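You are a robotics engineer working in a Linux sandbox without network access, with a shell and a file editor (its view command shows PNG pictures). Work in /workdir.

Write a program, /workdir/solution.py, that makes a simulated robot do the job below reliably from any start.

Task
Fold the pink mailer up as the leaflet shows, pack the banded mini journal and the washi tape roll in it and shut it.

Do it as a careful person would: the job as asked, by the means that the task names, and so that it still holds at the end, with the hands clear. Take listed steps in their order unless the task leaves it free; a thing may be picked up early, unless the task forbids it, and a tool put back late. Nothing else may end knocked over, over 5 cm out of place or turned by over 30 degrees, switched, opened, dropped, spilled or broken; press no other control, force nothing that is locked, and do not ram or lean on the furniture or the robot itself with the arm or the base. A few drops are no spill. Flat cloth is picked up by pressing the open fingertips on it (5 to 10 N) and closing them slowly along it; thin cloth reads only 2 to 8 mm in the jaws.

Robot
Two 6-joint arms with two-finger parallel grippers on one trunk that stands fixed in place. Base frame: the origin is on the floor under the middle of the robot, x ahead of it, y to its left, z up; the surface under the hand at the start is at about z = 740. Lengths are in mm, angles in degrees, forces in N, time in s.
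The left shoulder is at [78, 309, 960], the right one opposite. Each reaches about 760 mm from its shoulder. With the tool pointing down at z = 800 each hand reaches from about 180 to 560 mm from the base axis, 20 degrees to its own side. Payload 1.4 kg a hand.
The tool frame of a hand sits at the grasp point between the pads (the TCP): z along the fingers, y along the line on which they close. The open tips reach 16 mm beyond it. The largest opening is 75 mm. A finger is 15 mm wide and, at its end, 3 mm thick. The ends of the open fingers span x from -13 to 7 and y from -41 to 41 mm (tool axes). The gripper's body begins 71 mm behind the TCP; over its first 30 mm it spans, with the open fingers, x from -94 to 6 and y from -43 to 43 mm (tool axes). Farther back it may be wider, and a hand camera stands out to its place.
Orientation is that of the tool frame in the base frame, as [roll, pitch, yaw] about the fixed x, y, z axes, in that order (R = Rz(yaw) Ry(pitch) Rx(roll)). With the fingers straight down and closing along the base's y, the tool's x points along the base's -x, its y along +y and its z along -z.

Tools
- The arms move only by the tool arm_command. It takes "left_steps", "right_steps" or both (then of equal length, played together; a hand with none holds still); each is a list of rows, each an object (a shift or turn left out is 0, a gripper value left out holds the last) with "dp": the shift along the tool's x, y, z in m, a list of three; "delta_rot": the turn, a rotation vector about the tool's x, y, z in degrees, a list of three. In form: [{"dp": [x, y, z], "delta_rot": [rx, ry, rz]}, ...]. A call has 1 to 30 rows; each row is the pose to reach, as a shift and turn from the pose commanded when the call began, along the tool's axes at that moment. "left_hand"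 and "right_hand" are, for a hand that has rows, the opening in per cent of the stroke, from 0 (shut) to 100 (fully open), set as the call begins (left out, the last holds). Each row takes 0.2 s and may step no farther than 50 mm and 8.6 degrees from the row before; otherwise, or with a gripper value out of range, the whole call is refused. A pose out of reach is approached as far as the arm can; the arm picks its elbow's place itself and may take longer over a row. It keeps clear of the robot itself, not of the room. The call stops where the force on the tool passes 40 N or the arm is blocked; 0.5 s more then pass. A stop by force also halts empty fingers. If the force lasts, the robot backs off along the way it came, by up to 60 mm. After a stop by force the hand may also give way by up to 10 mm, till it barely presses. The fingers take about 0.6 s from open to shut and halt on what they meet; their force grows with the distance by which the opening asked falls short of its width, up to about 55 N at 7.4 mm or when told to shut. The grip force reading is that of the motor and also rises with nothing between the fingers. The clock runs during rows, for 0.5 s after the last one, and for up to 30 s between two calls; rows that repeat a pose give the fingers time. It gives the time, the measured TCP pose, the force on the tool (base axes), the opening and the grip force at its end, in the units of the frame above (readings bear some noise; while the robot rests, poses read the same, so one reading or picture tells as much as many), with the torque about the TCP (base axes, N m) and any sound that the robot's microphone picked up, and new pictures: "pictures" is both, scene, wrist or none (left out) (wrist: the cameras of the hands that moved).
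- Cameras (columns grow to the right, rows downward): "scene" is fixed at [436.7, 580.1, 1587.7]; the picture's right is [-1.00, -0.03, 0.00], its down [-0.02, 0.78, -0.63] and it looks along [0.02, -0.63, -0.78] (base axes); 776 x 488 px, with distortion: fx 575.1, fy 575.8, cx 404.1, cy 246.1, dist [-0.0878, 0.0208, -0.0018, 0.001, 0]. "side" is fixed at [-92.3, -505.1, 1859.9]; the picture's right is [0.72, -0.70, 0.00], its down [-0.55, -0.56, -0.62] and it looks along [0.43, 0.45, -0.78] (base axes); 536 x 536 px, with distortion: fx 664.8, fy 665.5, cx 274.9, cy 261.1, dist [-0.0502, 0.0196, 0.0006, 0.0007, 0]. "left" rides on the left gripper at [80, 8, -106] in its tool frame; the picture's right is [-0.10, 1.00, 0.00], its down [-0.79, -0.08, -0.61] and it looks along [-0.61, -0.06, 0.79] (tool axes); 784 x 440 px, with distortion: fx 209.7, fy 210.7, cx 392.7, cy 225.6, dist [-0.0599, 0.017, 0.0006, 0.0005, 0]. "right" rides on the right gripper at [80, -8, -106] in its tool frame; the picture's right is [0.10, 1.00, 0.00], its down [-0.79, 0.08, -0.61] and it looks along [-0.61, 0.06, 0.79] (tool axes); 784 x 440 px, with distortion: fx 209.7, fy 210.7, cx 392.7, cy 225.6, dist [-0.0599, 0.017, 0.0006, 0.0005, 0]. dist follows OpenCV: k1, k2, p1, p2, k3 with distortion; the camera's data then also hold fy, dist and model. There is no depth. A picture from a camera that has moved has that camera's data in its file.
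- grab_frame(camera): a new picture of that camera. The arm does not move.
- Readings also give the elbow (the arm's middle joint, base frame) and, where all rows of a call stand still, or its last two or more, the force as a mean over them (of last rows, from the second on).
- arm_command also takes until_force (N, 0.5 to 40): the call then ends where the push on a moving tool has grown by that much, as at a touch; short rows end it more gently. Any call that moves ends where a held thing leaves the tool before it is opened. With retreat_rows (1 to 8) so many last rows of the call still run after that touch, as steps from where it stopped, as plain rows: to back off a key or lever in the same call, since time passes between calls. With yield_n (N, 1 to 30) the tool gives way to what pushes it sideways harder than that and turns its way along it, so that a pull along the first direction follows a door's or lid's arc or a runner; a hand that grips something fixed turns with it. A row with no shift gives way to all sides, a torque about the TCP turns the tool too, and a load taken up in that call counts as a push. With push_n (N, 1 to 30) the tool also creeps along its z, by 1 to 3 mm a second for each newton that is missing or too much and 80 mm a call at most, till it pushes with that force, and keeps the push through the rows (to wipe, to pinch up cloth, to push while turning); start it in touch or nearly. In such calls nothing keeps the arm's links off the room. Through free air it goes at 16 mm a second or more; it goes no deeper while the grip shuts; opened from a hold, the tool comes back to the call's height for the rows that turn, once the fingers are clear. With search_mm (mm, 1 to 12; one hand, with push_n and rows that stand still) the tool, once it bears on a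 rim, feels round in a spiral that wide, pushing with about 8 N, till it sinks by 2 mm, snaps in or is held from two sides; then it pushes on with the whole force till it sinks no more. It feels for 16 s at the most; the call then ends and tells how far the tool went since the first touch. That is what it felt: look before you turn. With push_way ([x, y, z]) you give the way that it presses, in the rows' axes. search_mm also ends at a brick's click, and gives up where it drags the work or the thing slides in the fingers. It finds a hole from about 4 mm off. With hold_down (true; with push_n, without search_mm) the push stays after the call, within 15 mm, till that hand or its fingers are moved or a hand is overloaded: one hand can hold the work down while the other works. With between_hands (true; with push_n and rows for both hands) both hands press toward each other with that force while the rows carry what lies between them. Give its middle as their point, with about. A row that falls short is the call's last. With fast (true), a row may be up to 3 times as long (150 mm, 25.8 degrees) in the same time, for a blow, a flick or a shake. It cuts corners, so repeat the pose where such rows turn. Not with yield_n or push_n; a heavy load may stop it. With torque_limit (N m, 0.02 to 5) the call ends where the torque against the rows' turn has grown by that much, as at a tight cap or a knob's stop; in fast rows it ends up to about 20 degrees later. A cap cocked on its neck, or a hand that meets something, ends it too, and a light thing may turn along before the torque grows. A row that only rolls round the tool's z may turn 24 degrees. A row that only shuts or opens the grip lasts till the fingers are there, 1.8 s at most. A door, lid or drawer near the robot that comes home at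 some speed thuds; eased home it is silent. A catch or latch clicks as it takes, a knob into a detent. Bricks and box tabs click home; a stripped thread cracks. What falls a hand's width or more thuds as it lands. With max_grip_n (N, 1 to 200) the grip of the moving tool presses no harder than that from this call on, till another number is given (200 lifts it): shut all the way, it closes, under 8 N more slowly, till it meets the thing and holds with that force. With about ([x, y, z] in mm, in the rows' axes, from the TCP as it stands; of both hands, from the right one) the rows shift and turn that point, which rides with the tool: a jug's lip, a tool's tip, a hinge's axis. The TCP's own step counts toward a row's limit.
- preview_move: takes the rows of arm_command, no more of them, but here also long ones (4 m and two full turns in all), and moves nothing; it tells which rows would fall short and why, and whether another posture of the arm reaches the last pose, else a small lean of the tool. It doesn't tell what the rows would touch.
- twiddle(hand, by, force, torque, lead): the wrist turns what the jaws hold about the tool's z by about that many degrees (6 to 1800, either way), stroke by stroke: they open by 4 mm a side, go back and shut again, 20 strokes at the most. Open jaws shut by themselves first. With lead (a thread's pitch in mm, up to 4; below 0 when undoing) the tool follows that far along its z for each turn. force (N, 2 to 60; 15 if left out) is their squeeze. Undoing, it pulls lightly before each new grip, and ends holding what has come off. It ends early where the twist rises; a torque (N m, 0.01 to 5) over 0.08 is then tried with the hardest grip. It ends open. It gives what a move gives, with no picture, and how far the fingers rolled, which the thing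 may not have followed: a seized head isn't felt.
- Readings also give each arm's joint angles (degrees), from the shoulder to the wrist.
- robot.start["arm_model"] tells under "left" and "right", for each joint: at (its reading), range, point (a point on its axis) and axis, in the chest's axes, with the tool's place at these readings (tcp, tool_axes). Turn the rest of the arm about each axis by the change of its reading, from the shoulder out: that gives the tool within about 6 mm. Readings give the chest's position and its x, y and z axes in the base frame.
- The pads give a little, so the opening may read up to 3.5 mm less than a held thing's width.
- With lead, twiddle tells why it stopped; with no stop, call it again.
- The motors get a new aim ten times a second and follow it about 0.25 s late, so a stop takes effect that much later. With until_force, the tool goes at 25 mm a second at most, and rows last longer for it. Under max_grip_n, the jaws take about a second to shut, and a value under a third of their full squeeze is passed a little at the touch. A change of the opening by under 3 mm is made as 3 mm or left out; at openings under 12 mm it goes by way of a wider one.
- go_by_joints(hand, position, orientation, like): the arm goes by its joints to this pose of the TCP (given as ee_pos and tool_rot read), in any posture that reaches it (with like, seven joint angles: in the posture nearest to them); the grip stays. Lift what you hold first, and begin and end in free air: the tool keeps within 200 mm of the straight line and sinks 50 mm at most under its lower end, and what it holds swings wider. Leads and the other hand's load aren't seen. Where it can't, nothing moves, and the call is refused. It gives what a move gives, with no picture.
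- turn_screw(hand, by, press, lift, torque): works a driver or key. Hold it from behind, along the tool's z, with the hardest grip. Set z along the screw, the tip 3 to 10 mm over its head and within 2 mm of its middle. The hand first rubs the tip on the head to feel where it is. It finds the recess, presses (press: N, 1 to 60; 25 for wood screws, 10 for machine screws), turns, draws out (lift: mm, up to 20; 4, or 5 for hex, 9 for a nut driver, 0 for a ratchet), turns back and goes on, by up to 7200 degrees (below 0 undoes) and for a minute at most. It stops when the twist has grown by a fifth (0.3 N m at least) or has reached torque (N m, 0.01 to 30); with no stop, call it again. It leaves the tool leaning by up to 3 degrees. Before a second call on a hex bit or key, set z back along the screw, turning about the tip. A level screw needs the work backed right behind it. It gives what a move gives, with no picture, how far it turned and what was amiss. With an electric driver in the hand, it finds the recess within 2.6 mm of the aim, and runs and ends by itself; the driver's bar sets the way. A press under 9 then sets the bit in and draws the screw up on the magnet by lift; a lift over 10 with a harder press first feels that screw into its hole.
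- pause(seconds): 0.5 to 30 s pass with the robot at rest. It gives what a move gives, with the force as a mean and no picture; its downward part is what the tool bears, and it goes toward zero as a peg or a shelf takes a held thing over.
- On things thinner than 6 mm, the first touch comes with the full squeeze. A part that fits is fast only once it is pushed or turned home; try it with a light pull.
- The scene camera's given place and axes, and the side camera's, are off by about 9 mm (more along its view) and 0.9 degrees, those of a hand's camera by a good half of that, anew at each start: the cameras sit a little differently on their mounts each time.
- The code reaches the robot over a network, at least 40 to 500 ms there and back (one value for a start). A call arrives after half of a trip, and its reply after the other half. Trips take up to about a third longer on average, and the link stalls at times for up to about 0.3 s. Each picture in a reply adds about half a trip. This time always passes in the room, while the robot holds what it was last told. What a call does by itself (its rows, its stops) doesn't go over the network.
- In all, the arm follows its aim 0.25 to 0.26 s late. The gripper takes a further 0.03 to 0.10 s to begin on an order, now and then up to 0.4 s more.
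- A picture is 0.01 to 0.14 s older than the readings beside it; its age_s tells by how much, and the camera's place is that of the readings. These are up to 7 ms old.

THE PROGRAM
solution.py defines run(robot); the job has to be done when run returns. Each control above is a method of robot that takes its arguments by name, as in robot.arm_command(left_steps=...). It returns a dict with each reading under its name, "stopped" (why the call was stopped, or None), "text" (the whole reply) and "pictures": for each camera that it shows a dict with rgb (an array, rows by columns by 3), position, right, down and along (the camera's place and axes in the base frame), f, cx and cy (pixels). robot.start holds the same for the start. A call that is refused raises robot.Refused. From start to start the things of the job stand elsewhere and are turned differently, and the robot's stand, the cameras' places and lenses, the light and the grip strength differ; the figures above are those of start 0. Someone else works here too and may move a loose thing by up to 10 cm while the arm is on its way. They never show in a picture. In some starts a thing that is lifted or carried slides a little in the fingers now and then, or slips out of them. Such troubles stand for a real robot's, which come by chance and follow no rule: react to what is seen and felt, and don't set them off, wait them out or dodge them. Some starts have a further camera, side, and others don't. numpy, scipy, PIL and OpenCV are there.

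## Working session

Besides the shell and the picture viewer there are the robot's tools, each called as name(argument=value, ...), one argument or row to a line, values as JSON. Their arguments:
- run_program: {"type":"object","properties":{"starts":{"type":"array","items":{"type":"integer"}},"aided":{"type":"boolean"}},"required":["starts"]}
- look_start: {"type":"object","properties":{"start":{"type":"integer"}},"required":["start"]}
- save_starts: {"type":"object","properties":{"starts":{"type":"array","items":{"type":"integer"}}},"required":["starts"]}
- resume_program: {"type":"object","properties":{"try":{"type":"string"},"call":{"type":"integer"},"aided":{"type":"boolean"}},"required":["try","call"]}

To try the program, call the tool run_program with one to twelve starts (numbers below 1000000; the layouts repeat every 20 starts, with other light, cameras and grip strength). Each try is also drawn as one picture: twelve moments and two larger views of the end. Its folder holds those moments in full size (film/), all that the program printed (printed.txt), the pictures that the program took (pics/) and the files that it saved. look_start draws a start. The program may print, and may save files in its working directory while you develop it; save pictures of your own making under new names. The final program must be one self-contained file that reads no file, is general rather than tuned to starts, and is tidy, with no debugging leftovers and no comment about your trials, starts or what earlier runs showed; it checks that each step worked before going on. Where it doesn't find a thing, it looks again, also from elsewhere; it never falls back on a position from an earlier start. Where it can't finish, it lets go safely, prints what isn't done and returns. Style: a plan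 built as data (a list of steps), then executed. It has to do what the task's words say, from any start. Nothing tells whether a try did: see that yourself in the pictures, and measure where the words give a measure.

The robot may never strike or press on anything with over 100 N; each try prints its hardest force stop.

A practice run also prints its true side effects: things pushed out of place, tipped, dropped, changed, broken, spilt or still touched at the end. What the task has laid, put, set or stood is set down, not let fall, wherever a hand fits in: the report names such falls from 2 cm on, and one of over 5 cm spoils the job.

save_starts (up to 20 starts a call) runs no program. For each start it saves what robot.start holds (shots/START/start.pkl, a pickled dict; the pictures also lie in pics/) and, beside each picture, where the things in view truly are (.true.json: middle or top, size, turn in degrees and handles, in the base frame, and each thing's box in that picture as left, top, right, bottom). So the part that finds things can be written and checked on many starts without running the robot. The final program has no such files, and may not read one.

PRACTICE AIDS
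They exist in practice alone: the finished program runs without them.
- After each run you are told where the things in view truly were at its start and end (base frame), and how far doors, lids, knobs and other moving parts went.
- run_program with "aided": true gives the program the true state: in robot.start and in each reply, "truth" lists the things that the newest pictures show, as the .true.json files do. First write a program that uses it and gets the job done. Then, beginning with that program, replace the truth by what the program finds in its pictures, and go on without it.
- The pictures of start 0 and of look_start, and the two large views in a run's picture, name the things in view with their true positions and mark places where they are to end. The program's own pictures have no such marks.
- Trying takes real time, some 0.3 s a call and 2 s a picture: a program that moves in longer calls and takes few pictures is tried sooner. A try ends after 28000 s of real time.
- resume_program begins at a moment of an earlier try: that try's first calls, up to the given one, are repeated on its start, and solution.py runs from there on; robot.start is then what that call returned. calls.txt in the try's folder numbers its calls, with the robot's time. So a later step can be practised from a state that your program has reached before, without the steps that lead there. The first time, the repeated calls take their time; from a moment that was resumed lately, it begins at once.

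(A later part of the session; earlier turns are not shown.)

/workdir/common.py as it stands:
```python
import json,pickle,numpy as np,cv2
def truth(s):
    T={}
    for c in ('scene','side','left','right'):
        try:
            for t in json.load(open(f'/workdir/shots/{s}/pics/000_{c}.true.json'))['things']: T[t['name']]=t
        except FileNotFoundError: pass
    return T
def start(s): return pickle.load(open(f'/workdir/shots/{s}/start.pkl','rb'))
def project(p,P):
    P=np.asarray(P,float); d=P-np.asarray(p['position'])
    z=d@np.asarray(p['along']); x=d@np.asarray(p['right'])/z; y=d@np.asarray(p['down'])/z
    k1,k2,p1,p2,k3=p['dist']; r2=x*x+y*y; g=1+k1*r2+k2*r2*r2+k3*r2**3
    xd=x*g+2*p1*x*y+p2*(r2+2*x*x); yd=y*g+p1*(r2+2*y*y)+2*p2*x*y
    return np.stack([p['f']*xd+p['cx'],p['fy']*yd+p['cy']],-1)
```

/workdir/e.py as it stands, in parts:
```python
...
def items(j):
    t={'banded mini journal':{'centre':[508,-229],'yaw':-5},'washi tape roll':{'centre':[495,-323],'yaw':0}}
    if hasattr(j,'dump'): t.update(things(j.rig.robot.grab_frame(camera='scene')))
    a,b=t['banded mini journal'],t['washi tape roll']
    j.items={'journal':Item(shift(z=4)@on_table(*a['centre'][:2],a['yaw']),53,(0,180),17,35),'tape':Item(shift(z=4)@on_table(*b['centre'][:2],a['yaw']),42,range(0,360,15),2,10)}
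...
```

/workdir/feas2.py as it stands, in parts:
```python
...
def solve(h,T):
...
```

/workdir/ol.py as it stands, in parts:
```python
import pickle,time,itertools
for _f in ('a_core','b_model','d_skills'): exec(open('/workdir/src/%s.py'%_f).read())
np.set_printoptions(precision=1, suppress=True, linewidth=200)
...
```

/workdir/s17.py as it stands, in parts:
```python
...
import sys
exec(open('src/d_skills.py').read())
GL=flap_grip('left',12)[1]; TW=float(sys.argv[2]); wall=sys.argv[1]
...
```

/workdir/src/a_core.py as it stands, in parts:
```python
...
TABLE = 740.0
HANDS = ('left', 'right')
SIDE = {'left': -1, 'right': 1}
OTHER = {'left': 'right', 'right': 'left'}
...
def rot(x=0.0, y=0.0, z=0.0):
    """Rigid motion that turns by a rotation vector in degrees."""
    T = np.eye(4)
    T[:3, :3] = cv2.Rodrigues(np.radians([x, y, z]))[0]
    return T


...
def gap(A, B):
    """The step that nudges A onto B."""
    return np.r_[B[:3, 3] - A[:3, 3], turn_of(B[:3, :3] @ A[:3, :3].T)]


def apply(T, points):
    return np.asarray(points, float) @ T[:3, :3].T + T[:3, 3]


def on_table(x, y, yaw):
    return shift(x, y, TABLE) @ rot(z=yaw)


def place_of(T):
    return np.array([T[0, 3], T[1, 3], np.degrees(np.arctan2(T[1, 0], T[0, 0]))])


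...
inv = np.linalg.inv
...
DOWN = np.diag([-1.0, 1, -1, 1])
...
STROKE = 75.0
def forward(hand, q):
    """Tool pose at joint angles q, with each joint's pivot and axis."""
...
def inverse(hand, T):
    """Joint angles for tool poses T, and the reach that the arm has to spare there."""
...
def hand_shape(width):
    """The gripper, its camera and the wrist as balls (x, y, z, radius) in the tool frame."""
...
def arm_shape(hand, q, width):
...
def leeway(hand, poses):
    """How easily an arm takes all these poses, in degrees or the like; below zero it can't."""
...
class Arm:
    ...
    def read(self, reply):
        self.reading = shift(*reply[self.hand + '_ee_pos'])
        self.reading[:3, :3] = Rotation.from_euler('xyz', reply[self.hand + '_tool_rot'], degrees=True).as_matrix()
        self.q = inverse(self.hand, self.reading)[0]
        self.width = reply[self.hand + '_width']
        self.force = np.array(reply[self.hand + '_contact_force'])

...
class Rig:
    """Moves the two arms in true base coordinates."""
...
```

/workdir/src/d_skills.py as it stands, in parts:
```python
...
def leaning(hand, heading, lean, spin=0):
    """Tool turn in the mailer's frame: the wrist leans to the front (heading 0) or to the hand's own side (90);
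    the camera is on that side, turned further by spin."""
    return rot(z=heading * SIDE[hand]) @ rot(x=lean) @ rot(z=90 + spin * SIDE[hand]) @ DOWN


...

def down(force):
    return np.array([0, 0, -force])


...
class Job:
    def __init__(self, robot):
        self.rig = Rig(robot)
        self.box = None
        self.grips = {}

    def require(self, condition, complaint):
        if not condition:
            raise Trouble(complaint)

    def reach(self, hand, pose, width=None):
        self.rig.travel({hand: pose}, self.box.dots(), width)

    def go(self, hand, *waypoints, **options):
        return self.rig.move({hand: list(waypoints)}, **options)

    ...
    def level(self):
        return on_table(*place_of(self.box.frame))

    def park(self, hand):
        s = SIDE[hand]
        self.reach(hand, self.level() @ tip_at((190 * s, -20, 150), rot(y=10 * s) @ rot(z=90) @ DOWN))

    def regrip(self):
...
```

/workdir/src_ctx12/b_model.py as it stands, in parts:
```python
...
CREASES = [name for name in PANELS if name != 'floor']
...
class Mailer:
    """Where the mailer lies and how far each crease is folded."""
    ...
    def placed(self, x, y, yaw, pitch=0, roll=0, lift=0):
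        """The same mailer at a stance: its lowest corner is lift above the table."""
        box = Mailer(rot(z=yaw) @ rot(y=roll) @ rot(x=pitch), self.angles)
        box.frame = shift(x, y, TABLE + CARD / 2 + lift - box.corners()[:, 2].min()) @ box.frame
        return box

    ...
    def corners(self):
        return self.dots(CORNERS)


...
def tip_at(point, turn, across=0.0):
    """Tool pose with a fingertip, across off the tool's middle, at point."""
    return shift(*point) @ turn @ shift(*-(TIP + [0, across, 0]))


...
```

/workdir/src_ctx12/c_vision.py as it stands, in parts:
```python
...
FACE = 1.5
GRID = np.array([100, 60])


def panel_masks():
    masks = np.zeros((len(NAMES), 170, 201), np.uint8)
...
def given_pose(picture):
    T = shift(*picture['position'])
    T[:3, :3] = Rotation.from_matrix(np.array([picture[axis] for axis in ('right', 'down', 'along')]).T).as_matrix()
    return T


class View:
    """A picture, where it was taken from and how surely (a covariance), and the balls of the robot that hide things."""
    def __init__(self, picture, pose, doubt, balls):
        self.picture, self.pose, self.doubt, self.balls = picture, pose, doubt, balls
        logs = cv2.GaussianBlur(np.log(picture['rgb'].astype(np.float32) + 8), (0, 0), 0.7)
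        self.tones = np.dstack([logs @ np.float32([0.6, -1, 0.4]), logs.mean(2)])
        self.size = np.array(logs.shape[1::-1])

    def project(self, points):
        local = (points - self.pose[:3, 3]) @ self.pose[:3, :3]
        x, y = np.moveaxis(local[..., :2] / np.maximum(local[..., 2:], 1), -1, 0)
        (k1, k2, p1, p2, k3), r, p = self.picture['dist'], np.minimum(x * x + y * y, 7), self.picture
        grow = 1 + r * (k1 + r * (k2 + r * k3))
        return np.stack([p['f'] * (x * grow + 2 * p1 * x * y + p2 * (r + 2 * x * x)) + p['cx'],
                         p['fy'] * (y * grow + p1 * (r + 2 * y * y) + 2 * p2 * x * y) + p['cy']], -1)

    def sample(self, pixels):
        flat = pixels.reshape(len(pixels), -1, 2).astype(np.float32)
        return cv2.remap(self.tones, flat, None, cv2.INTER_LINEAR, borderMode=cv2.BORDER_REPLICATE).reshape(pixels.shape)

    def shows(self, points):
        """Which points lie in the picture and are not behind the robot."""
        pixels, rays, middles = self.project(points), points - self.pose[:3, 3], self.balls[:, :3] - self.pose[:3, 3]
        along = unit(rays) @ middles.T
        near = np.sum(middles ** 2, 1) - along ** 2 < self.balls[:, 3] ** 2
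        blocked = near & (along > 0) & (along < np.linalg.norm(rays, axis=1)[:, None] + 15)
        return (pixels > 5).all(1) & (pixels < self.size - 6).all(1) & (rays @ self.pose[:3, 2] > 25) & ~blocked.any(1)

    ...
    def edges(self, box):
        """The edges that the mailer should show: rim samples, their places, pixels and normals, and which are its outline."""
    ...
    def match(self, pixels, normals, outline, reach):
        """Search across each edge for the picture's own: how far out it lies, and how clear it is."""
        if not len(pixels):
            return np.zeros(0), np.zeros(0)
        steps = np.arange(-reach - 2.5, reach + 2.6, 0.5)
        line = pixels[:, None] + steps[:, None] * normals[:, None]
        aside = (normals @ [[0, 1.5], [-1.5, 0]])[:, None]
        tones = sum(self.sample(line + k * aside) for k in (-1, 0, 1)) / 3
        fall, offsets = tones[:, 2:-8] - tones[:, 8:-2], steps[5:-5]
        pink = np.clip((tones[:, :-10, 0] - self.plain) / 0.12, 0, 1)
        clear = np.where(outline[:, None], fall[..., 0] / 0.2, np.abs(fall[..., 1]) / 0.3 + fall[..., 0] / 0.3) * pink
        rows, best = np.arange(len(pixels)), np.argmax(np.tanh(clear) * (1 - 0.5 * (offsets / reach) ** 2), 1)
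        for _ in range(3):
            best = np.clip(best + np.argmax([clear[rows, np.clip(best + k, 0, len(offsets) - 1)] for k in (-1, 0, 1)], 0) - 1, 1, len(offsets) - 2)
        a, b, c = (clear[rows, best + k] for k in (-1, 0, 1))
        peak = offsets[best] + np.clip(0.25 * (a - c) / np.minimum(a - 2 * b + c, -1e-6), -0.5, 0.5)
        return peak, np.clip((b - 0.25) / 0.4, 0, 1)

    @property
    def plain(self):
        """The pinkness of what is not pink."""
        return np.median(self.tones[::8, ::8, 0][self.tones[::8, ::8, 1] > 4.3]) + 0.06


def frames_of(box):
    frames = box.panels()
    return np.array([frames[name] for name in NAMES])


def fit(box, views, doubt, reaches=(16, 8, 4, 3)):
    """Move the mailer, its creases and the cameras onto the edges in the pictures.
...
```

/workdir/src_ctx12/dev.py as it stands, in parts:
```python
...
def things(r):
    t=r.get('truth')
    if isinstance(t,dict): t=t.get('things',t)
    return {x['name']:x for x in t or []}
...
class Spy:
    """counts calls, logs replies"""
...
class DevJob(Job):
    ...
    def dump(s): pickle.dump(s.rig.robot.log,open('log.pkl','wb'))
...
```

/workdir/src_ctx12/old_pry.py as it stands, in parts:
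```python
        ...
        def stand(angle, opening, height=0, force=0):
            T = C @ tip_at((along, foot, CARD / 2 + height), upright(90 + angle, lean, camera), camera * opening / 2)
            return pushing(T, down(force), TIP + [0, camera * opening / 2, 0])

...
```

```bash
cd /workdir; cp -r src src_ctx13a; python3 - <<'E'
import re
s=open('src/c_vision.py').read()
s=s.replace('''        self.tones = np.dstack([logs @ np.float32([0.6, -1, 0.4]), logs.mean(2)])
        self.size = np.array(logs.shape[1::-1])
''','''        self.tones, self.size = logs @ TONES, np.array(logs.shape[1::-1])
        table = np.mgrid[250:500:12, -350:450:12, TABLE:TABLE + 1].reshape(3, -1).T
        table = self.sample(self.project(table[self.shows(table)])[None])[0] if self.shows(table).sum() > 60 else self.tones[::8, ::8].reshape(-1, 3)
        table = table[table[:, BRIGHT] > np.percentile(table[:, BRIGHT], 80) - 0.5]
        self.tones -= np.median(table[table[:, PINK] < np.percentile(table[:, PINK], 15) + 0.08], 0)
''')
s=s.replace("GRID = np.array([100, 60])\n","GRID = np.array([100, 60])\nPINK, BRIGHT, BLUE = range(3)\nTONES = np.float32([[0.6, -1, 0.4], [1 / 3, 1 / 3, 1 / 3], [-1, 0, 1]]).T\n")
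s=s.replace('''        flat = pixels.reshape(len(pixels), -1, 2).astype(np.float32)
        return cv2.remap(self.tones, flat, None, cv2.INTER_LINEAR, borderMode=cv2.BORDER_REPLICATE).reshape(pixels.shape)
''','''        return cv2.remap(self.tones, pixels.astype(np.float32), None, cv2.INTER_LINEAR, borderMode=cv2.BORDER_REPLICATE)
''')
s=s.replace("pink = np.clip((tones[:, :-10, 0] - self.plain) / 0.12, 0, 1)","pink = pinkness(tones[:, :-10])")
s=s.replace("fall[..., 0] / 0.2, np.abs(fall[..., 1]) / 0.3 + fall[..., 0] / 0.3)","fall[..., PINK] / 0.2, (np.abs(fall[..., BRIGHT]) + fall[..., PINK]) / 0.3)")
a=s.index("    @property\n    def plain"); b=s.index("def frames_of")
s=s[:a]+'''    def support(self, box):
        """How many points of the mailer's outline should be seen, and how many of them are."""
        _, _, pixels, normals, outline = self.edges(box)
        offsets, clear = self.match(pixels[outline], normals[outline], outline[outline], 4)
        return np.array([outline.sum(), np.sum((clear > 0.3) & (np.abs(offsets) < 2))])


def pinkness(tones):
    return np.clip((tones[..., PINK] - 0.06) / 0.12, 0, 1) * np.clip((0.55 - tones[..., BLUE]) / 0.15, 0, 1)


def scan(views, likeness, dots, weights, middle, span, cell, yaws, layer=30):
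    """Search the table round middle for the place (x, y, yaw) at which weighted dots meet most likeness in the views."""
    rim, count = int(np.hypot(*dots[:, :2].T).max() / cell) + 1, int(span / cell)
    steps = np.arange(-count - rim, count + rim + 1) * cell
    grid = np.stack(np.meshgrid(middle[0] + steps, middle[1] + steps, [TABLE], indexing='ij'), -1)[:, :, 0]
    heights, maps = np.round(dots[:, 2] / layer) * layer, {}
    for height in set(heights):
        points = grid + (0, 0, height)
        maps[height] = sum((likeness(view.sample(view.project(points))) - 0.5) * view.shows(points.reshape(-1, 3)).reshape(grid.shape[:2])
                           for view in views)
    best = -np.inf, None
    for yaw in yaws:
        cells = np.round(apply(rot(z=yaw), dots)[:, :2] / cell).astype(int) + rim
        score = sum(w * maps[h][i:i + 2 * count + 1, k:k + 2 * count + 1] for (i, k), h, w in zip(cells, heights, weights))
        i, k = np.unravel_index(score.argmax(), score.shape)
        best = max(best, (score.max() * 2 / np.abs(weights).sum(), (*grid[i + rim, k + rim, :2], yaw)), key=lambda pair: pair[0])
    return best


def find(box, views):
    """The mailer, folded as it is, wherever it stands on the table."""
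    dots = Mailer(np.eye(4), box.angles).dots()[::9]
    return box.placed(*scan(views, pinkness, dots, np.ones(len(dots)), (350, 130), 300, 8, range(-180, 180, 5))[1])


'''+s[b:]
open('src/c_vision.py','w').write(s)
E
cat > src/c2_eyes.py <<'E'


# ---------------------------------------------------------------- the cameras

ARM_DOUBT = np.array([12, 6, 6, 0.7, 1, 0.7, 1, 1, 1, 3, 1.5, 2.5, 4, 4, 6, 0.5, 0.5, 0.5])
TRUNK = np.array([(x, y, 860, 50) for x in (0, 60, 125) for y in range(-360, 361, 45)] + [(0, 0, z, 45) for z in range(900, 1500, 50)])


def spread(distance, angle):
    return np.diag(np.square([distance] * 3 + [angle] * 3))


class Eyes:
    """Takes pictures, and learns from pictures of the flat mailer where the cameras and the arms truly are."""

    def __init__(self, rig):
        self.rig, self.sightings = rig, []
        self.given = {name: given_pose(picture) for name, picture in rig.reply['pictures'].items()}
        for hand in HANDS:
            self.given[hand] = inv(rig[hand].reading) @ self.given[hand]
        self.fixed = {name: pose for name, pose in self.given.items() if name not in HANDS}
        self.doubt = {name: spread(10, 3) if name in HANDS else spread(8, 0.7) for name in self.given}

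    def robot_balls(self):
        balls = [TRUNK]
        for hand, arm in self.rig.arms.items():
            q = inverse(hand, arm.pose)[0]
            base, _, elbow = forward(hand, q)[1][:3]
            balls += [arm_shape(hand, q, arm.width), np.c_[np.linspace(base, elbow, 8), [48] * 8]]
        return np.vstack(balls)

    def place(self, name, q, push=np.zeros(6)):
        return self.rig[name].place(q, push) @ self.rig[name].mount @ self.given[name]

    def view(self, name, picture=None):
        picture = picture or self.rig.robot.grab_frame(camera=name)['pictures'][name]
        pose = self.place(name, self.rig[name].q, self.rig[name].push) if name in HANDS else self.fixed[name]
        balls = self.robot_balls()
        balls = balls[np.linalg.norm(balls[:, :3] - pose[:3, 3], axis=1) > balls[:, 3] + 25]
        return View(picture, pose, self.doubt[name], balls + (0, 0, 0, 6))

    def views(self, names=None):
        return [self.view(name) for name in names or self.given]

    def sight(self, name, view, box):
        """Note where a camera is, seen from the flat mailer. False if its picture doesn't show that well."""
        _, doubt = fit(box, [view], np.full(6 + len(CREASES), 1e-3), (28, 16, 8, 4, 3))
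        expected, seen = view.support(box)
        if seen < max(60, 0.75 * expected):
            return False
        weights = np.linalg.cholesky(inv(doubt[-6:, -6:] + spread(0.4, 0.1))).T
        self.sightings.append((name, self.rig[name].q if name in HANDS else None, inv(box.frame) @ view.pose, weights))
        return True

    def calibrate(self, box):
        """Explain all sightings by the errors of the arms and the place of the mailer, which is given back."""
        def misses(x):
            for k, hand in enumerate(HANDS):
                self.rig[hand].calibrate(x[3 + 18 * k:][:18] * ARM_DOUBT)
            frame, rows = on_table(*x[:3]), [x[3:]]
            for name, q, pose, weights in self.sightings:
                if name in HANDS:
                    rows.append(weights @ gap(self.place(name, q), frame @ pose))
                else:
                    rows.append(gap(self.given[name], frame @ pose) / np.repeat([8, 0.7], 3))
            return np.concatenate(rows)

        x = np.concatenate([place_of(box.frame)] + [self.rig[hand].errors / ARM_DOUBT for hand in HANDS])
        x = least_squares(misses, x, loss='soft_l1', f_scale=2, max_nfev=4).x
        self.miss = misses(x)[36:]  #dev
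        misses(x)
        self.fixed.update({name: on_table(*x[:3]) @ pose for name, _, pose, _ in self.sightings if name not in HANDS})
        for arm in self.rig.arms.values():
            arm.aim = arm.pose
        return Mailer(on_table(*x[:3]))
E
cat > vlib.py <<'E'
import pickle,json,glob,time,sys
for _f in ('a_core','b_model','c_vision','c2_eyes'): exec(open('/workdir/src/%s.py'%_f).read())
np.set_printoptions(precision=2, suppress=True, linewidth=200)
def draw(view,box,scale=2,reach=4):
    im=cv2.resize(view.picture['rgb'][...,::-1].copy(),None,fx=scale,fy=scale,interpolation=cv2.INTER_CUBIC)
    i,P,uv,n,o=view.edges(box); off,cl=view.match(uv,n,o,reach)
    for p,a,b,c in zip(uv,o,off,cl):
        good=c>0.3 and abs(b)<1.5
        cv2.circle(im,tuple(np.round((p+.5)*scale-.5).astype(int).tolist()),2 if scale>1 else 1,((0,200,0) if a else (255,160,0)) if good else ((0,0,255) if a else (0,220,255)),-1)
    return im,uv
def crop(im,uv,scale=2,m=25):
    if not len(uv): return im[:50,:50]
    lo=np.maximum(uv.min(0)-m,0)*scale; hi=(uv.max(0)+m)*scale; return im[int(lo[1]):int(hi[1]),int(lo[0]):int(hi[0])]
def sheet(ims,path,W=1560):
    rows=[[]]
    for im in ims:
        if sum(i.shape[1] for i in rows[-1])+im.shape[1]>W and rows[-1]: rows.append([])
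        rows[-1].append(im)
    out=[]
    for r in rows:
        H=max(i.shape[0] for i in r); x=np.hstack([np.pad(i,((0,H-i.shape[0]),(0,4),(0,0))) for i in r])[:,:W]; out.append(np.pad(x,((0,4),(0,W-x.shape[1]),(0,0))))
    cv2.imwrite(path,np.vstack(out))
E
cat > w1.py <<'E'
from vlib import *
import common
class R: pass
for s in range(20):
    r=R(); r.start=common.start(s); rig=Rig(r); e=Eyes(rig); t0=time.time()
    V={n:e.view(n,p) for n,p in r.start['pictures'].items()}; t=common.truth(s)['pink mailer']; tr=np.r_[t['centre'][:2],t['yaw']]
    b=find(Mailer(np.eye(4)),list(V.values())); t1=time.time(); b2=find(Mailer(np.eye(4)),[V[n] for n in V if n!='side'])
    ok=[e.sight(n,v,b) for n,v in V.items()]; t2=time.time(); c=e.calibrate(b)
    print(s,place_of(b.frame)-tr,place_of(b2.frame)-tr,[tuple(v.support(b).tolist()) for v in V.values()],np.array(ok)*1,(place_of(c.frame)-tr).round(1),'%.1f %.1f %.1f'%(t1-t0,t2-t1,time.time()-t2))
E
python3 w1.py
```

```text
0 [ 0.  4. -2.] [ 0.  4. -2.] [(236, 236), (193, 189), (139, 137), (141, 141)] [1 1 1 1] [ 0.  4. -2.] 0.5 0.4 0.1
1 [ 1.  6. -3.] [-7.  6.  2.] [(208, 190), (140, 140), (195, 194), (127, 121)] [1 1 1 1] [ 1.  6. -3.] 0.4 0.4 0.1
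2 [-13.   0.   5.] [3. 0. 0.] [(174, 71), (152, 139), (169, 166), (229, 203)] [0 1 1 1] [-13.   0.   5.] 0.3 0.4 0.1
3 [  3. -13.   2.] [  3. -13.   2.] [(223, 223), (190, 162), (169, 165), (234, 233)] [1 1 1 1] [  3. -13.   2.] 0.4 0.4 0.1
4 [ 11. -10.  -0.] [-5.  6. -0.] [(215, 214), (163, 163), (183, 178), (237, 233)] [1 1 1 1] [ 11. -10.  -0.] 0.3 0.4 0.1
5 [ 5. -7.  6.] [21. -7.  1.] [(209, 79), (152, 108), (194, 194), (165, 92)] [0 0 1 0] [ 5. -7.  6.] 0.4 0.4 0.0
6 [-5. -4. -1.] [-5. -4. -1.] [(161, 160), (117, 117), (163, 163), (207, 205)] [1 1 1 1] [-5. -4. -1.] 0.4 0.4 0.1
7 [ 17. -14.   5.] [  1. -14.   5.] [(190, 89), (122, 38), (159, 158), (191, 108)] [0 0 1 0] [ 17. -14.   5.] 0.3 0.4 0.0
8 [-2. -8.  0.] [-18. -32.   5.] [(194, 194), (188, 188), (187, 182), (237, 237)] [1 1 1 1] [-2. -8.  0.] 0.3 0.4 0.1
9 [ -2. -17.   4.] [ -2. -25.   4.] [(183, 128), (184, 170), (219, 210), (227, 227)] [0 1 1 1] [ -2. -17.   4.] 0.4 0.4 0.1
10 [ -6. -10.  -1.] [ -6. -10.  -1.] [(237, 237), (112, 108), (190, 190), (147, 144)] [1 1 1 1] [ -6.  -10.   -0.8] 0.4 0.4 0.1
11 [-8.  2.  2.] [-8.  2.  2.] [(237, 235), (185, 184), (199, 196), (220, 213)] [1 1 1 1] [-8.  2.  2.] 0.3 0.4 0.1
12 [ 13. -18.   0.] [ 5. -2.  0.] [(199, 198), (129, 129), (167, 158), (199, 196)] [1 1 1 1] [ 13. -18.   0.] 0.4 0.4 0.1
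13 [-15.  -6.  -1.] [-23.  -6.   4.] [(227, 227), (200, 196), (207, 206), (166, 161)] [1 1 1 1] [-15.  -6.  -1.] 0.3 0.4 0.1
14 [-9. -5.  2.] [-17. -13.   2.] [(238, 237), (185, 182), (177, 177), (235, 226)] [1 1 1 1] [-9. -5.  2.] 0.5 0.4 0.1
15 [ -3. -10.   2.] [ -3. -10.   2.] [(172, 171), (179, 178), (217, 213), (236, 235)] [1 1 1 1] [ -3. -10.   2.] 0.4 0.4 0.1
16 [-14. -10.   4.] [-14. -10.   4.] [(210, 148), (160, 149), (192, 184), (236, 236)] [0 1 1 1] [-14. -10.   4.] 0.3 0.4 0.1
17 [-7. -7.  1.] [ 17. -15.   6.] [(196, 194), (181, 180), (203, 203), (136, 136)] [1 1 1 1] [-7. -7.  1.] 0.4 0.4 0.1
18 [ -1. -14.   2.] [ -1. -14.   2.] [(161, 159), (213, 212), (204, 196), (237, 236)] [1 1 1 1] [ -1. -14.   2.] 0.4 0.4 0.1
19 [ 10. -16.   3.] [ 10. -16.   3.] [(187, 187), (166, 131), (170, 167), (124, 124)] [1 1 1 1] [ 10. -16.   3.] 0.4 0.4 0.1
```

```bash
cd /workdir; python3 - <<'E'
s=open('src/c2_eyes.py').read()
s=s.replace('''        x = least_squares(misses, x, loss='soft_l1', f_scale=2, max_nfev=4).x
''','''        miss, step, trust = misses(x), 0, 1
        J = np.array([misses(x + 0.01 * way) - miss for way in np.eye(len(x))]).T * 100
        for _ in range(10):
            step = -np.linalg.solve(J.T * trust @ J, J.T * trust @ miss)
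            trust = 1 / np.hypot(1, (miss + J @ step) / 2)
        x = x + step
''')
open('src/c2_eyes.py','w').write(s)
s=open('src/c_vision.py').read()
s=s.replace('''def find(box, views):''','''def flat_doubt(distance, angle):
    """The doubt of a mailer that lies on the table and whose creases are known."""
    return np.r_[distance, distance, 1e-3, 1e-3, 1e-3, angle, [1e-3] * len(CREASES)]


def find(box, views):''')
open('src/c_vision.py','w').write(s)
s=open('src/c2_eyes.py').read()
s=s.replace("np.full(6 + len(CREASES), 1e-3), (28, 16, 8, 4, 3))","flat_doubt(1e-3, 1e-3), (20, 12, 8, 4, 3))")
open('src/c2_eyes.py','w').write(s)
E
cat > w1.py <<'E'
from vlib import *
import common
class R: pass
for s in range(20):
  for side in (1,0):
    r=R(); r.start=common.start(s)
    if not side: del r.start['pictures']['side']
    rig=Rig(r); e=Eyes(rig); t0=time.time()
    V={n:e.view(n,p) for n,p in r.start['pictures'].items()}; t=common.truth(s)['pink mailer']; tr=np.r_[t['centre'][:2],t['yaw']]
    b=find(Mailer(np.eye(4)),list(V.values())); b,_=fit(b,list(V.values()),flat_doubt(15,5),(24,16,8,4)); t1=time.time()
    ok=[e.sight(n,v,b) for n,v in V.items()]; t2=time.time(); c=e.calibrate(b);c=e.calibrate(c)
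    print(s,(place_of(b.frame)-tr).round(1),np.array([v.support(b)[1]/v.support(b)[0] for v in V.values()]),(place_of(c.frame)-tr).round(1),'%.1f'%(time.time()-t0),end=' | ' if side else '\n')
E
python3 w1.py
```

```text
0 [-3.7  2.2 -0.2] [1.   0.99 0.98 1.  ] [-4.7  0.9 -0.3] 0.8 | 0 [-2.7  2.7 -0.3] [1.   0.99 0.99] [-4.3  1.1 -0.4] 0.6
1 [-2.9 -1.  -0. ] [1.   1.   1.   0.99] [-4.4 -1.8 -0.1] 0.6 | 1 [-4.3 -1.1  0.1] [1. 1. 1.] [-5.3 -1.9 -0. ] 0.6
2 [ 2.8 -0.6  0.2] [1.   0.99 1.   1.  ] [ 6.3 -0.3  0.2] 0.7 | 2 [ 5.3 -1.  -0. ] [1. 1. 1.] [ 9.1 -0.4  0.1] 0.6
3 [-3.5 -4.7  0.3] [1.   0.97 1.   1.  ] [-2.4 -3.3  0.3] 0.7 | 3 [-4.8 -6.4  0.3] [1.   0.96 1.  ] [-5.4 -4.9  0.2] 0.6
4 [ 1.8 -5.8  0.6] [1.   1.   1.   0.98] [ 1.  -5.5  0.6] 0.8 | 4 [-2.4 -4.1  0.9] [1. 1. 1.] [-1.7 -5.5  0.9] 0.6
5 [-4.  -1.9  0.2] [0.99 0.98 1.   0.99] [-5.8 -1.   0.2] 0.7 | 5 [-0.2 -4.7  0.2] [0.99 0.98 1.  ] [-2.7 -4.4  0.1] 0.6
6 [-4.5  0.1  0.5] [1.   1.   1.   0.99] [-4.8 -0.5  0.5] 0.6 | 6 [-5.1 -0.5  0.7] [1. 1. 1.] [-6.1 -1.1  0.7] 0.6
7 [ 1.  -7.5 -0.7] [0.99 0.9  0.97 0.97] [ 0.7 -4.  -0.6] 0.6 | 7 [-0.1 -7.5 -0.7] [0.99 0.9  0.97] [-0.6 -3.8 -0.8] 0.7
8 [  5.8 -10.6   0. ] [1.   1.   0.97 1.  ] [ 9.2 -9.3  0.1] 0.7 | 8 [  4.2 -14.3  -0. ] [1.   1.   0.97] [12.7 -8.4  0.3] 0.6
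9 [-0.3 -7.6 -0.2] [0.99 1.   1.   1.  ] [ 1.6 -4.3 -0.2] 0.7 | 9 [ -2.6 -11.   -0.7] [0.99 1.   1.  ] [-2.4 -5.6 -0.7] 0.7
10 [-0.8 -2.4  0.2] [1.   0.97 1.   1.  ] [ 0.4 -1.9  0.2] 0.7 | 10 [-0.3 -1.3 -0. ] [1.   0.97 1.  ] [ 2.   0.4 -0. ] 0.6
11 [-2.  -1.   0.7] [0.99 0.99 0.99 0.98] [0.6 0.3 0.7] 0.7 | 11 [-4.4  3.   0.9] [0.99 0.99 1.  ] [-3.2  5.2  0.9] 0.7
12 [ 2.7 -4.6  0.4] [0.99 1.   1.   1.  ] [ 4.8 -1.9  0.6] 0.6 | 12 [ 1.  -0.6  0.6] [0.99 1.   1.  ] [3.8 1.6 0.8] 0.6
13 [-2.9 -0.5 -0.3] [1. 1. 1. 1.] [ 1.1 -0.3 -0.2] 0.7 | 13 [-2.8 -0.1 -0.5] [1. 1. 1.] [ 3.9  0.4 -0.5] 0.7
14 [-2.5 -5.7 -0.2] [1.   0.97 1.   1.  ] [-2.9 -4.1 -0.2] 0.6 | 14 [-3.3 -7.8 -0.2] [1.   0.97 1.  ] [-2.4 -4.9 -0.2] 0.6
15 [ 1.7 -1.   0.4] [0.98 0.97 1.   1.  ] [2.8 1.5 0.4] 0.7 | 15 [-0.9 -3.   0.4] [0.98 0.97 1.  ] [-0.7  0.5  0.4] 0.7
16 [-1.6 -1.6  0.3] [1.   0.99 1.   1.  ] [1.5 0.2 0.4] 0.8 | 16 [-2.1 -4.1  0. ] [1.   0.99 1.  ] [ 1.8 -1.9  0.2] 0.6
17 [-0.2 -3.3 -0.6] [0.96 0.97 1.   1.  ] [ 0.2 -2.8 -0.6] 0.8 | 17 [ 3.9 -4.9 -0.7] [0.96 0.99 1.  ] [ 1.6 -3.4 -0.8] 0.6
18 [1.4 0.3 0.2] [1.   0.98 1.   1.  ] [0.3 2.7 0.1] 0.7 | 18 [1.1 0.4 0.3] [1.   0.98 1.  ] [-0.5  4.3  0.4] 0.6
19 [-4.5 -1.7  0.3] [1.   1.   1.   0.99] [-4.8 -1.1  0.2] 0.8 | 19 [-5.4 -1.7  0.6] [1. 1. 1.] [-6.5 -1.   0.5] 0.6
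```

```bash
cd /workdir; python3 - <<'E'
s=open('src/d_skills.py').read()
s=s.replace('''        self.rig = Rig(robot)
        self.box = None
        self.grips = {}
''','''        self.rig = Rig(robot)
        self.eyes = Eyes(self.rig)
        self.box = Mailer(np.eye(4))
        self.grips = {}
''')
s=s.replace('''    def park(self, hand):
        s = SIDE[hand]
        self.reach(hand, self.level() @ tip_at((190 * s, -20, 150), rot(y=10 * s) @ rot(z=90) @ DOWN))
''','''    def park(self, hand, distance=190):
        """Wait beside the mailer, with the camera on it."""
        y = np.clip(self.box.frame[1, 3] - SIDE[hand] * distance, -330, 470)
        self.reach(hand, tip_at((np.interp(y, (380, 470), (355, 300)), y, TABLE + 150), rot(x=10 * SIDE[hand]) @ DOWN))

    def lookouts(self, hand, count=8):
        """Unlike poses from which a hand's camera sees most of the flat mailer, in a short round."""
        chance, rim, middle, poses = np.random.default_rng(0), self.box.corners(), 100 - 100 * SIDE[hand], []
        for _ in range(3000):
            point = chance.uniform((280, middle - 160, TABLE + 60), (440, middle + 160, TABLE + 150))
            T = tip_at(point, rot(z=-90) @ leaning(hand, *chance.uniform((0, 0, -130), (120, 55, 60))))
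            x, y, z = apply(inv(T @ self.eyes.given[hand]), rim).T
            seen = (np.abs(x) < 1.8 * z) & (np.abs(y) < z) & ((np.abs(x) > 0.55 * z) | (y < 0))
            balls = apply(T, hand_shape(STROKE)[:, :3])
            if seen.mean() > 0.6 and balls[:, 2].min() > TABLE + 55 and off_leaflet(balls) > 50 and leeway(hand, [T]) > 9:
                poses.append(T)
        q, chosen = np.vstack([self.rig[hand].q, inverse(hand, np.array(poses))[0]]), [0]
        apart = np.linalg.norm(q[:, None] - q, axis=2)
        for _ in range(count):
            chosen.append(apart[chosen].min(0).argmax())
        for k in range(count):
            chosen[k + 1:] = sorted(chosen[k + 1:], key=apart[chosen[k]].__getitem__)
        return [poses[k - 1] for k in chosen[1:]]

    def survey(self):
        """Find the flat mailer, and calibrate the arms and cameras on it."""
        eyes, views = self.eyes, self.eyes.views()
        self.box = fit(find(self.box, views), views, flat_doubt(15, 5), (24, 16, 8, 4))[0]
        eyes.sightings = []
        self.require(sum(eyes.sight(name, view, self.box) for name, view in zip(eyes.given, views)) >= 2, 'the flat mailer is not to be seen')
        for hand in HANDS[::-1]:
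            self.box = eyes.calibrate(self.box)
            self.park(OTHER[hand], 400)
            for pose in self.lookouts(hand):
                self.reach(hand, pose, STROKE)
                self.go(hand, pose)
                if eyes.sight(hand, eyes.view(hand), self.box):
                    self.box = eyes.calibrate(self.box)
                    print('  sight', hand, len(eyes.sightings), np.abs(eyes.miss).max().round(1), self.rig[hand].lag)  #dev
                else:  #dev
                    print('  NO sight', hand)  #dev
''')
s=s.replace('''def down(force):''','''def off_leaflet(points):
    """How far points keep from the far side of the table, where the leaflet leans back on its stand."""
    x, y, z = points.T
    return np.min(535 + 0.6 * (z - TABLE) - 0.77 * np.maximum(0, y - 335) - x)


def down(force):''')
open('src/d_skills.py','w').write(s)
E
cat > mk.sh <<'E'
#!/bin/sh
cd /workdir; cat src/a_core.py src/b_model.py src/c_vision.py src/c2_eyes.py src/d_skills.py src/dev.py $1 > solution.py; python3 -c "import solution"
E
cat > e37.py <<'E'
def run(robot):
    import time; t0=time.time(); j=Job(Spy(robot)); T=things(robot.start); t=T['pink mailer']; log=[]
    v0=j.eyes.view
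    def view(n,p=None):
        v=v0(n,p); log.append((n,v.picture,v.pose.copy(),v.balls,j.rig[n].q if n in HANDS else None)); return v
    j.eyes.view=view
    j.survey(); print('gauge',place_of(j.box.frame)-[*t['centre'][:2],t['yaw']],'miss rms',j.eyes.miss.std(),'t',j.rig.reply['time'],time.time()-t0)
    for h in HANDS: print(h,j.rig[h].errors)
    n0=len(log); j.park('left',300); b=T['order board']['centre']
    for d,sp in (((40,0,120),0),((0,40,90),60)):
        try: j.reach('right',tip_at((max(b[0],290)+d[0],b[1]+d[1],TABLE+d[2]),rot(z=-90)@leaning('right',0,20,sp))); j.go('right',j.rig['right'].aim); j.eyes.view('right')
        except Trouble as e: print(e)
    j.eyes.views(['scene','left']+['side']*('side' in j.eyes.given))
    pickle.dump(dict(log=log,n0=n0,truth=T,box=j.box.frame,fixed=j.eyes.fixed,errors={h:j.rig[h].errors for h in HANDS},sight=j.eyes.sightings),open('cal.pkl','wb'))
E
./mk.sh e37.py; cat > w2.py <<'E'
exec(open('solution.py').read()); import common,time
class R: pass
for s in (0,6,10,15,3):
    r=R(); r.start=common.start(s); j=Job(r); t=common.truth(s)['pink mailer']; j.box=Mailer(on_table(*t['centre'][:2],t['yaw']))
    for h in HANDS:
        t0=time.time(); P=j.lookouts(h); print(s,h,round(time.time()-t0,1),inverse(h,np.array(P))[0].round().astype(int).T.tolist())
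E
python3 w2.py
```

```text
0 left 1.1 [[6, -14, 49, 39, 28, 12, -14, 19], [46, 16, 9, -13, 37, 37, -30, 2], [77, 137, 117, 157, 74, 95, 148, 154], [60, 14, 29, -14, 64, 49, 41, -21], [41, 37, 106, 107, 92, 41, 60, 61], [13, 31, 4, 88, 89, -95, -85, -64]]
0 right 1.0 [[49, 17, 35, 60, 62, 17, 23, 50], [16, 39, 4, 31, 33, -4, 39, 61], [107, 73, 146, 113, 114, 161, 96, 45], [56, 76, -3, -13, -7, -15, 12, 67], [90, 55, 57, 117, 119, 68, 46, 99], [-58, -109, -86, 19, 107, 99, 61, 100]]
6 left 0.8 [[13, 21, 40, 25, -18, 39, -27, -43], [-6, 30, -38, -22, -17, 20, 38, 24], [136, 102, 166, 145, 164, 103, 94, 119], [32, 47, 7, 25, 3, 57, 78, 54], [86, 90, 115, 102, 50, 89, 47, 39], [53, 106, 99, -26, -92, -100, -101, 8]]
6 right 1.0 [[41, 38, 9, 39, 56, 35, 59, 43], [-3, 14, 12, 2, 38, 59, 56, 60], [127, 136, 136, 138, 97, 47, 51, 48], [39, -19, 9, 6, -3, 71, 71, 60], [104, 62, 42, 47, 110, 67, 90, 52], [24, 68, -14, -105, -31, 5, 99, -98]]
10 left 1.0 [[-12, -39, 28, 38, -32, 31, 32, 12], [52, 19, -3, -18, 0, 39, 24, 3], [72, 131, 137, 156, 150, 73, 103, 159], [79, 38, 15, 5, 23, 67, 35, -28], [46, 41, 91, 97, 46, 76, 100, 75], [-11, 13, 33, -40, -107, -92, 99, 100]]
10 right 1.0 [[6, 44, 51, 29, 58, 58, 29, 43], [22, 11, 23, 40, 61, 47, 5, 60], [114, 144, 114, 85, 45, 55, 149, 48], [48, -16, 12, 36, 74, 64, -14, 60], [40, 58, 121, 40, 90, 103, 66, 52], [-77, -67, -4, 7, -23, 59, 73, -98]]
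15 left 0.8 [[-1, -9, -32, -6, -2, -43, 21, 31], [22, 44, 0, -37, -1, 24, 30, -8], [114, 86, 150, 152, 151, 119, 102, 163], [32, 75, 23, 29, 7, 54, 47, -23], [67, 56, 46, 74, 50, 39, 90, 95], [-42, -78, -107, -44, 41, 8, 106, 104]]
15 right 1.0 [[42, 7, 7, 39, 30, 59, 56, 35], [60, 22, 30, 2, 2, 37, 56, 32], [53, 106, 107, 138, 152, 94, 56, 114], [37, 39, 61, 6, -27, 12, 66, 2], [55, 48, 37, 47, 86, 112, 87, 59], [-3, -24, -107, -105, 4, -11, -73, 88]]
3 left 1.1 [[-31, -8, 47, 48, 21, 21, -19, 18], [35, 2, 8, 14, 41, 23, -48, -4], [107, 149, 135, 109, 70, 122, 166, 161], [51, -9, -6, 56, 75, 3, 17, -15], [48, 61, 123, 90, 55, 44, 57, 68], [-9, 13, -8, -59, -105, -89, -77, 99]]
3 right 0.9 [[14, 59, 50, 26, 47, 23, 17, 29], [55, 47, 61, 19, 14, 12, 39, -9], [66, 70, 45, 123, 134, 147, 73, 164], [62, 48, 67, 10, -7, -23, 76, -23], [38, 111, 99, 44, 124, 55, 55, 93], [-18, 17, 100, 45, 4, -68, -109, 102]]
```

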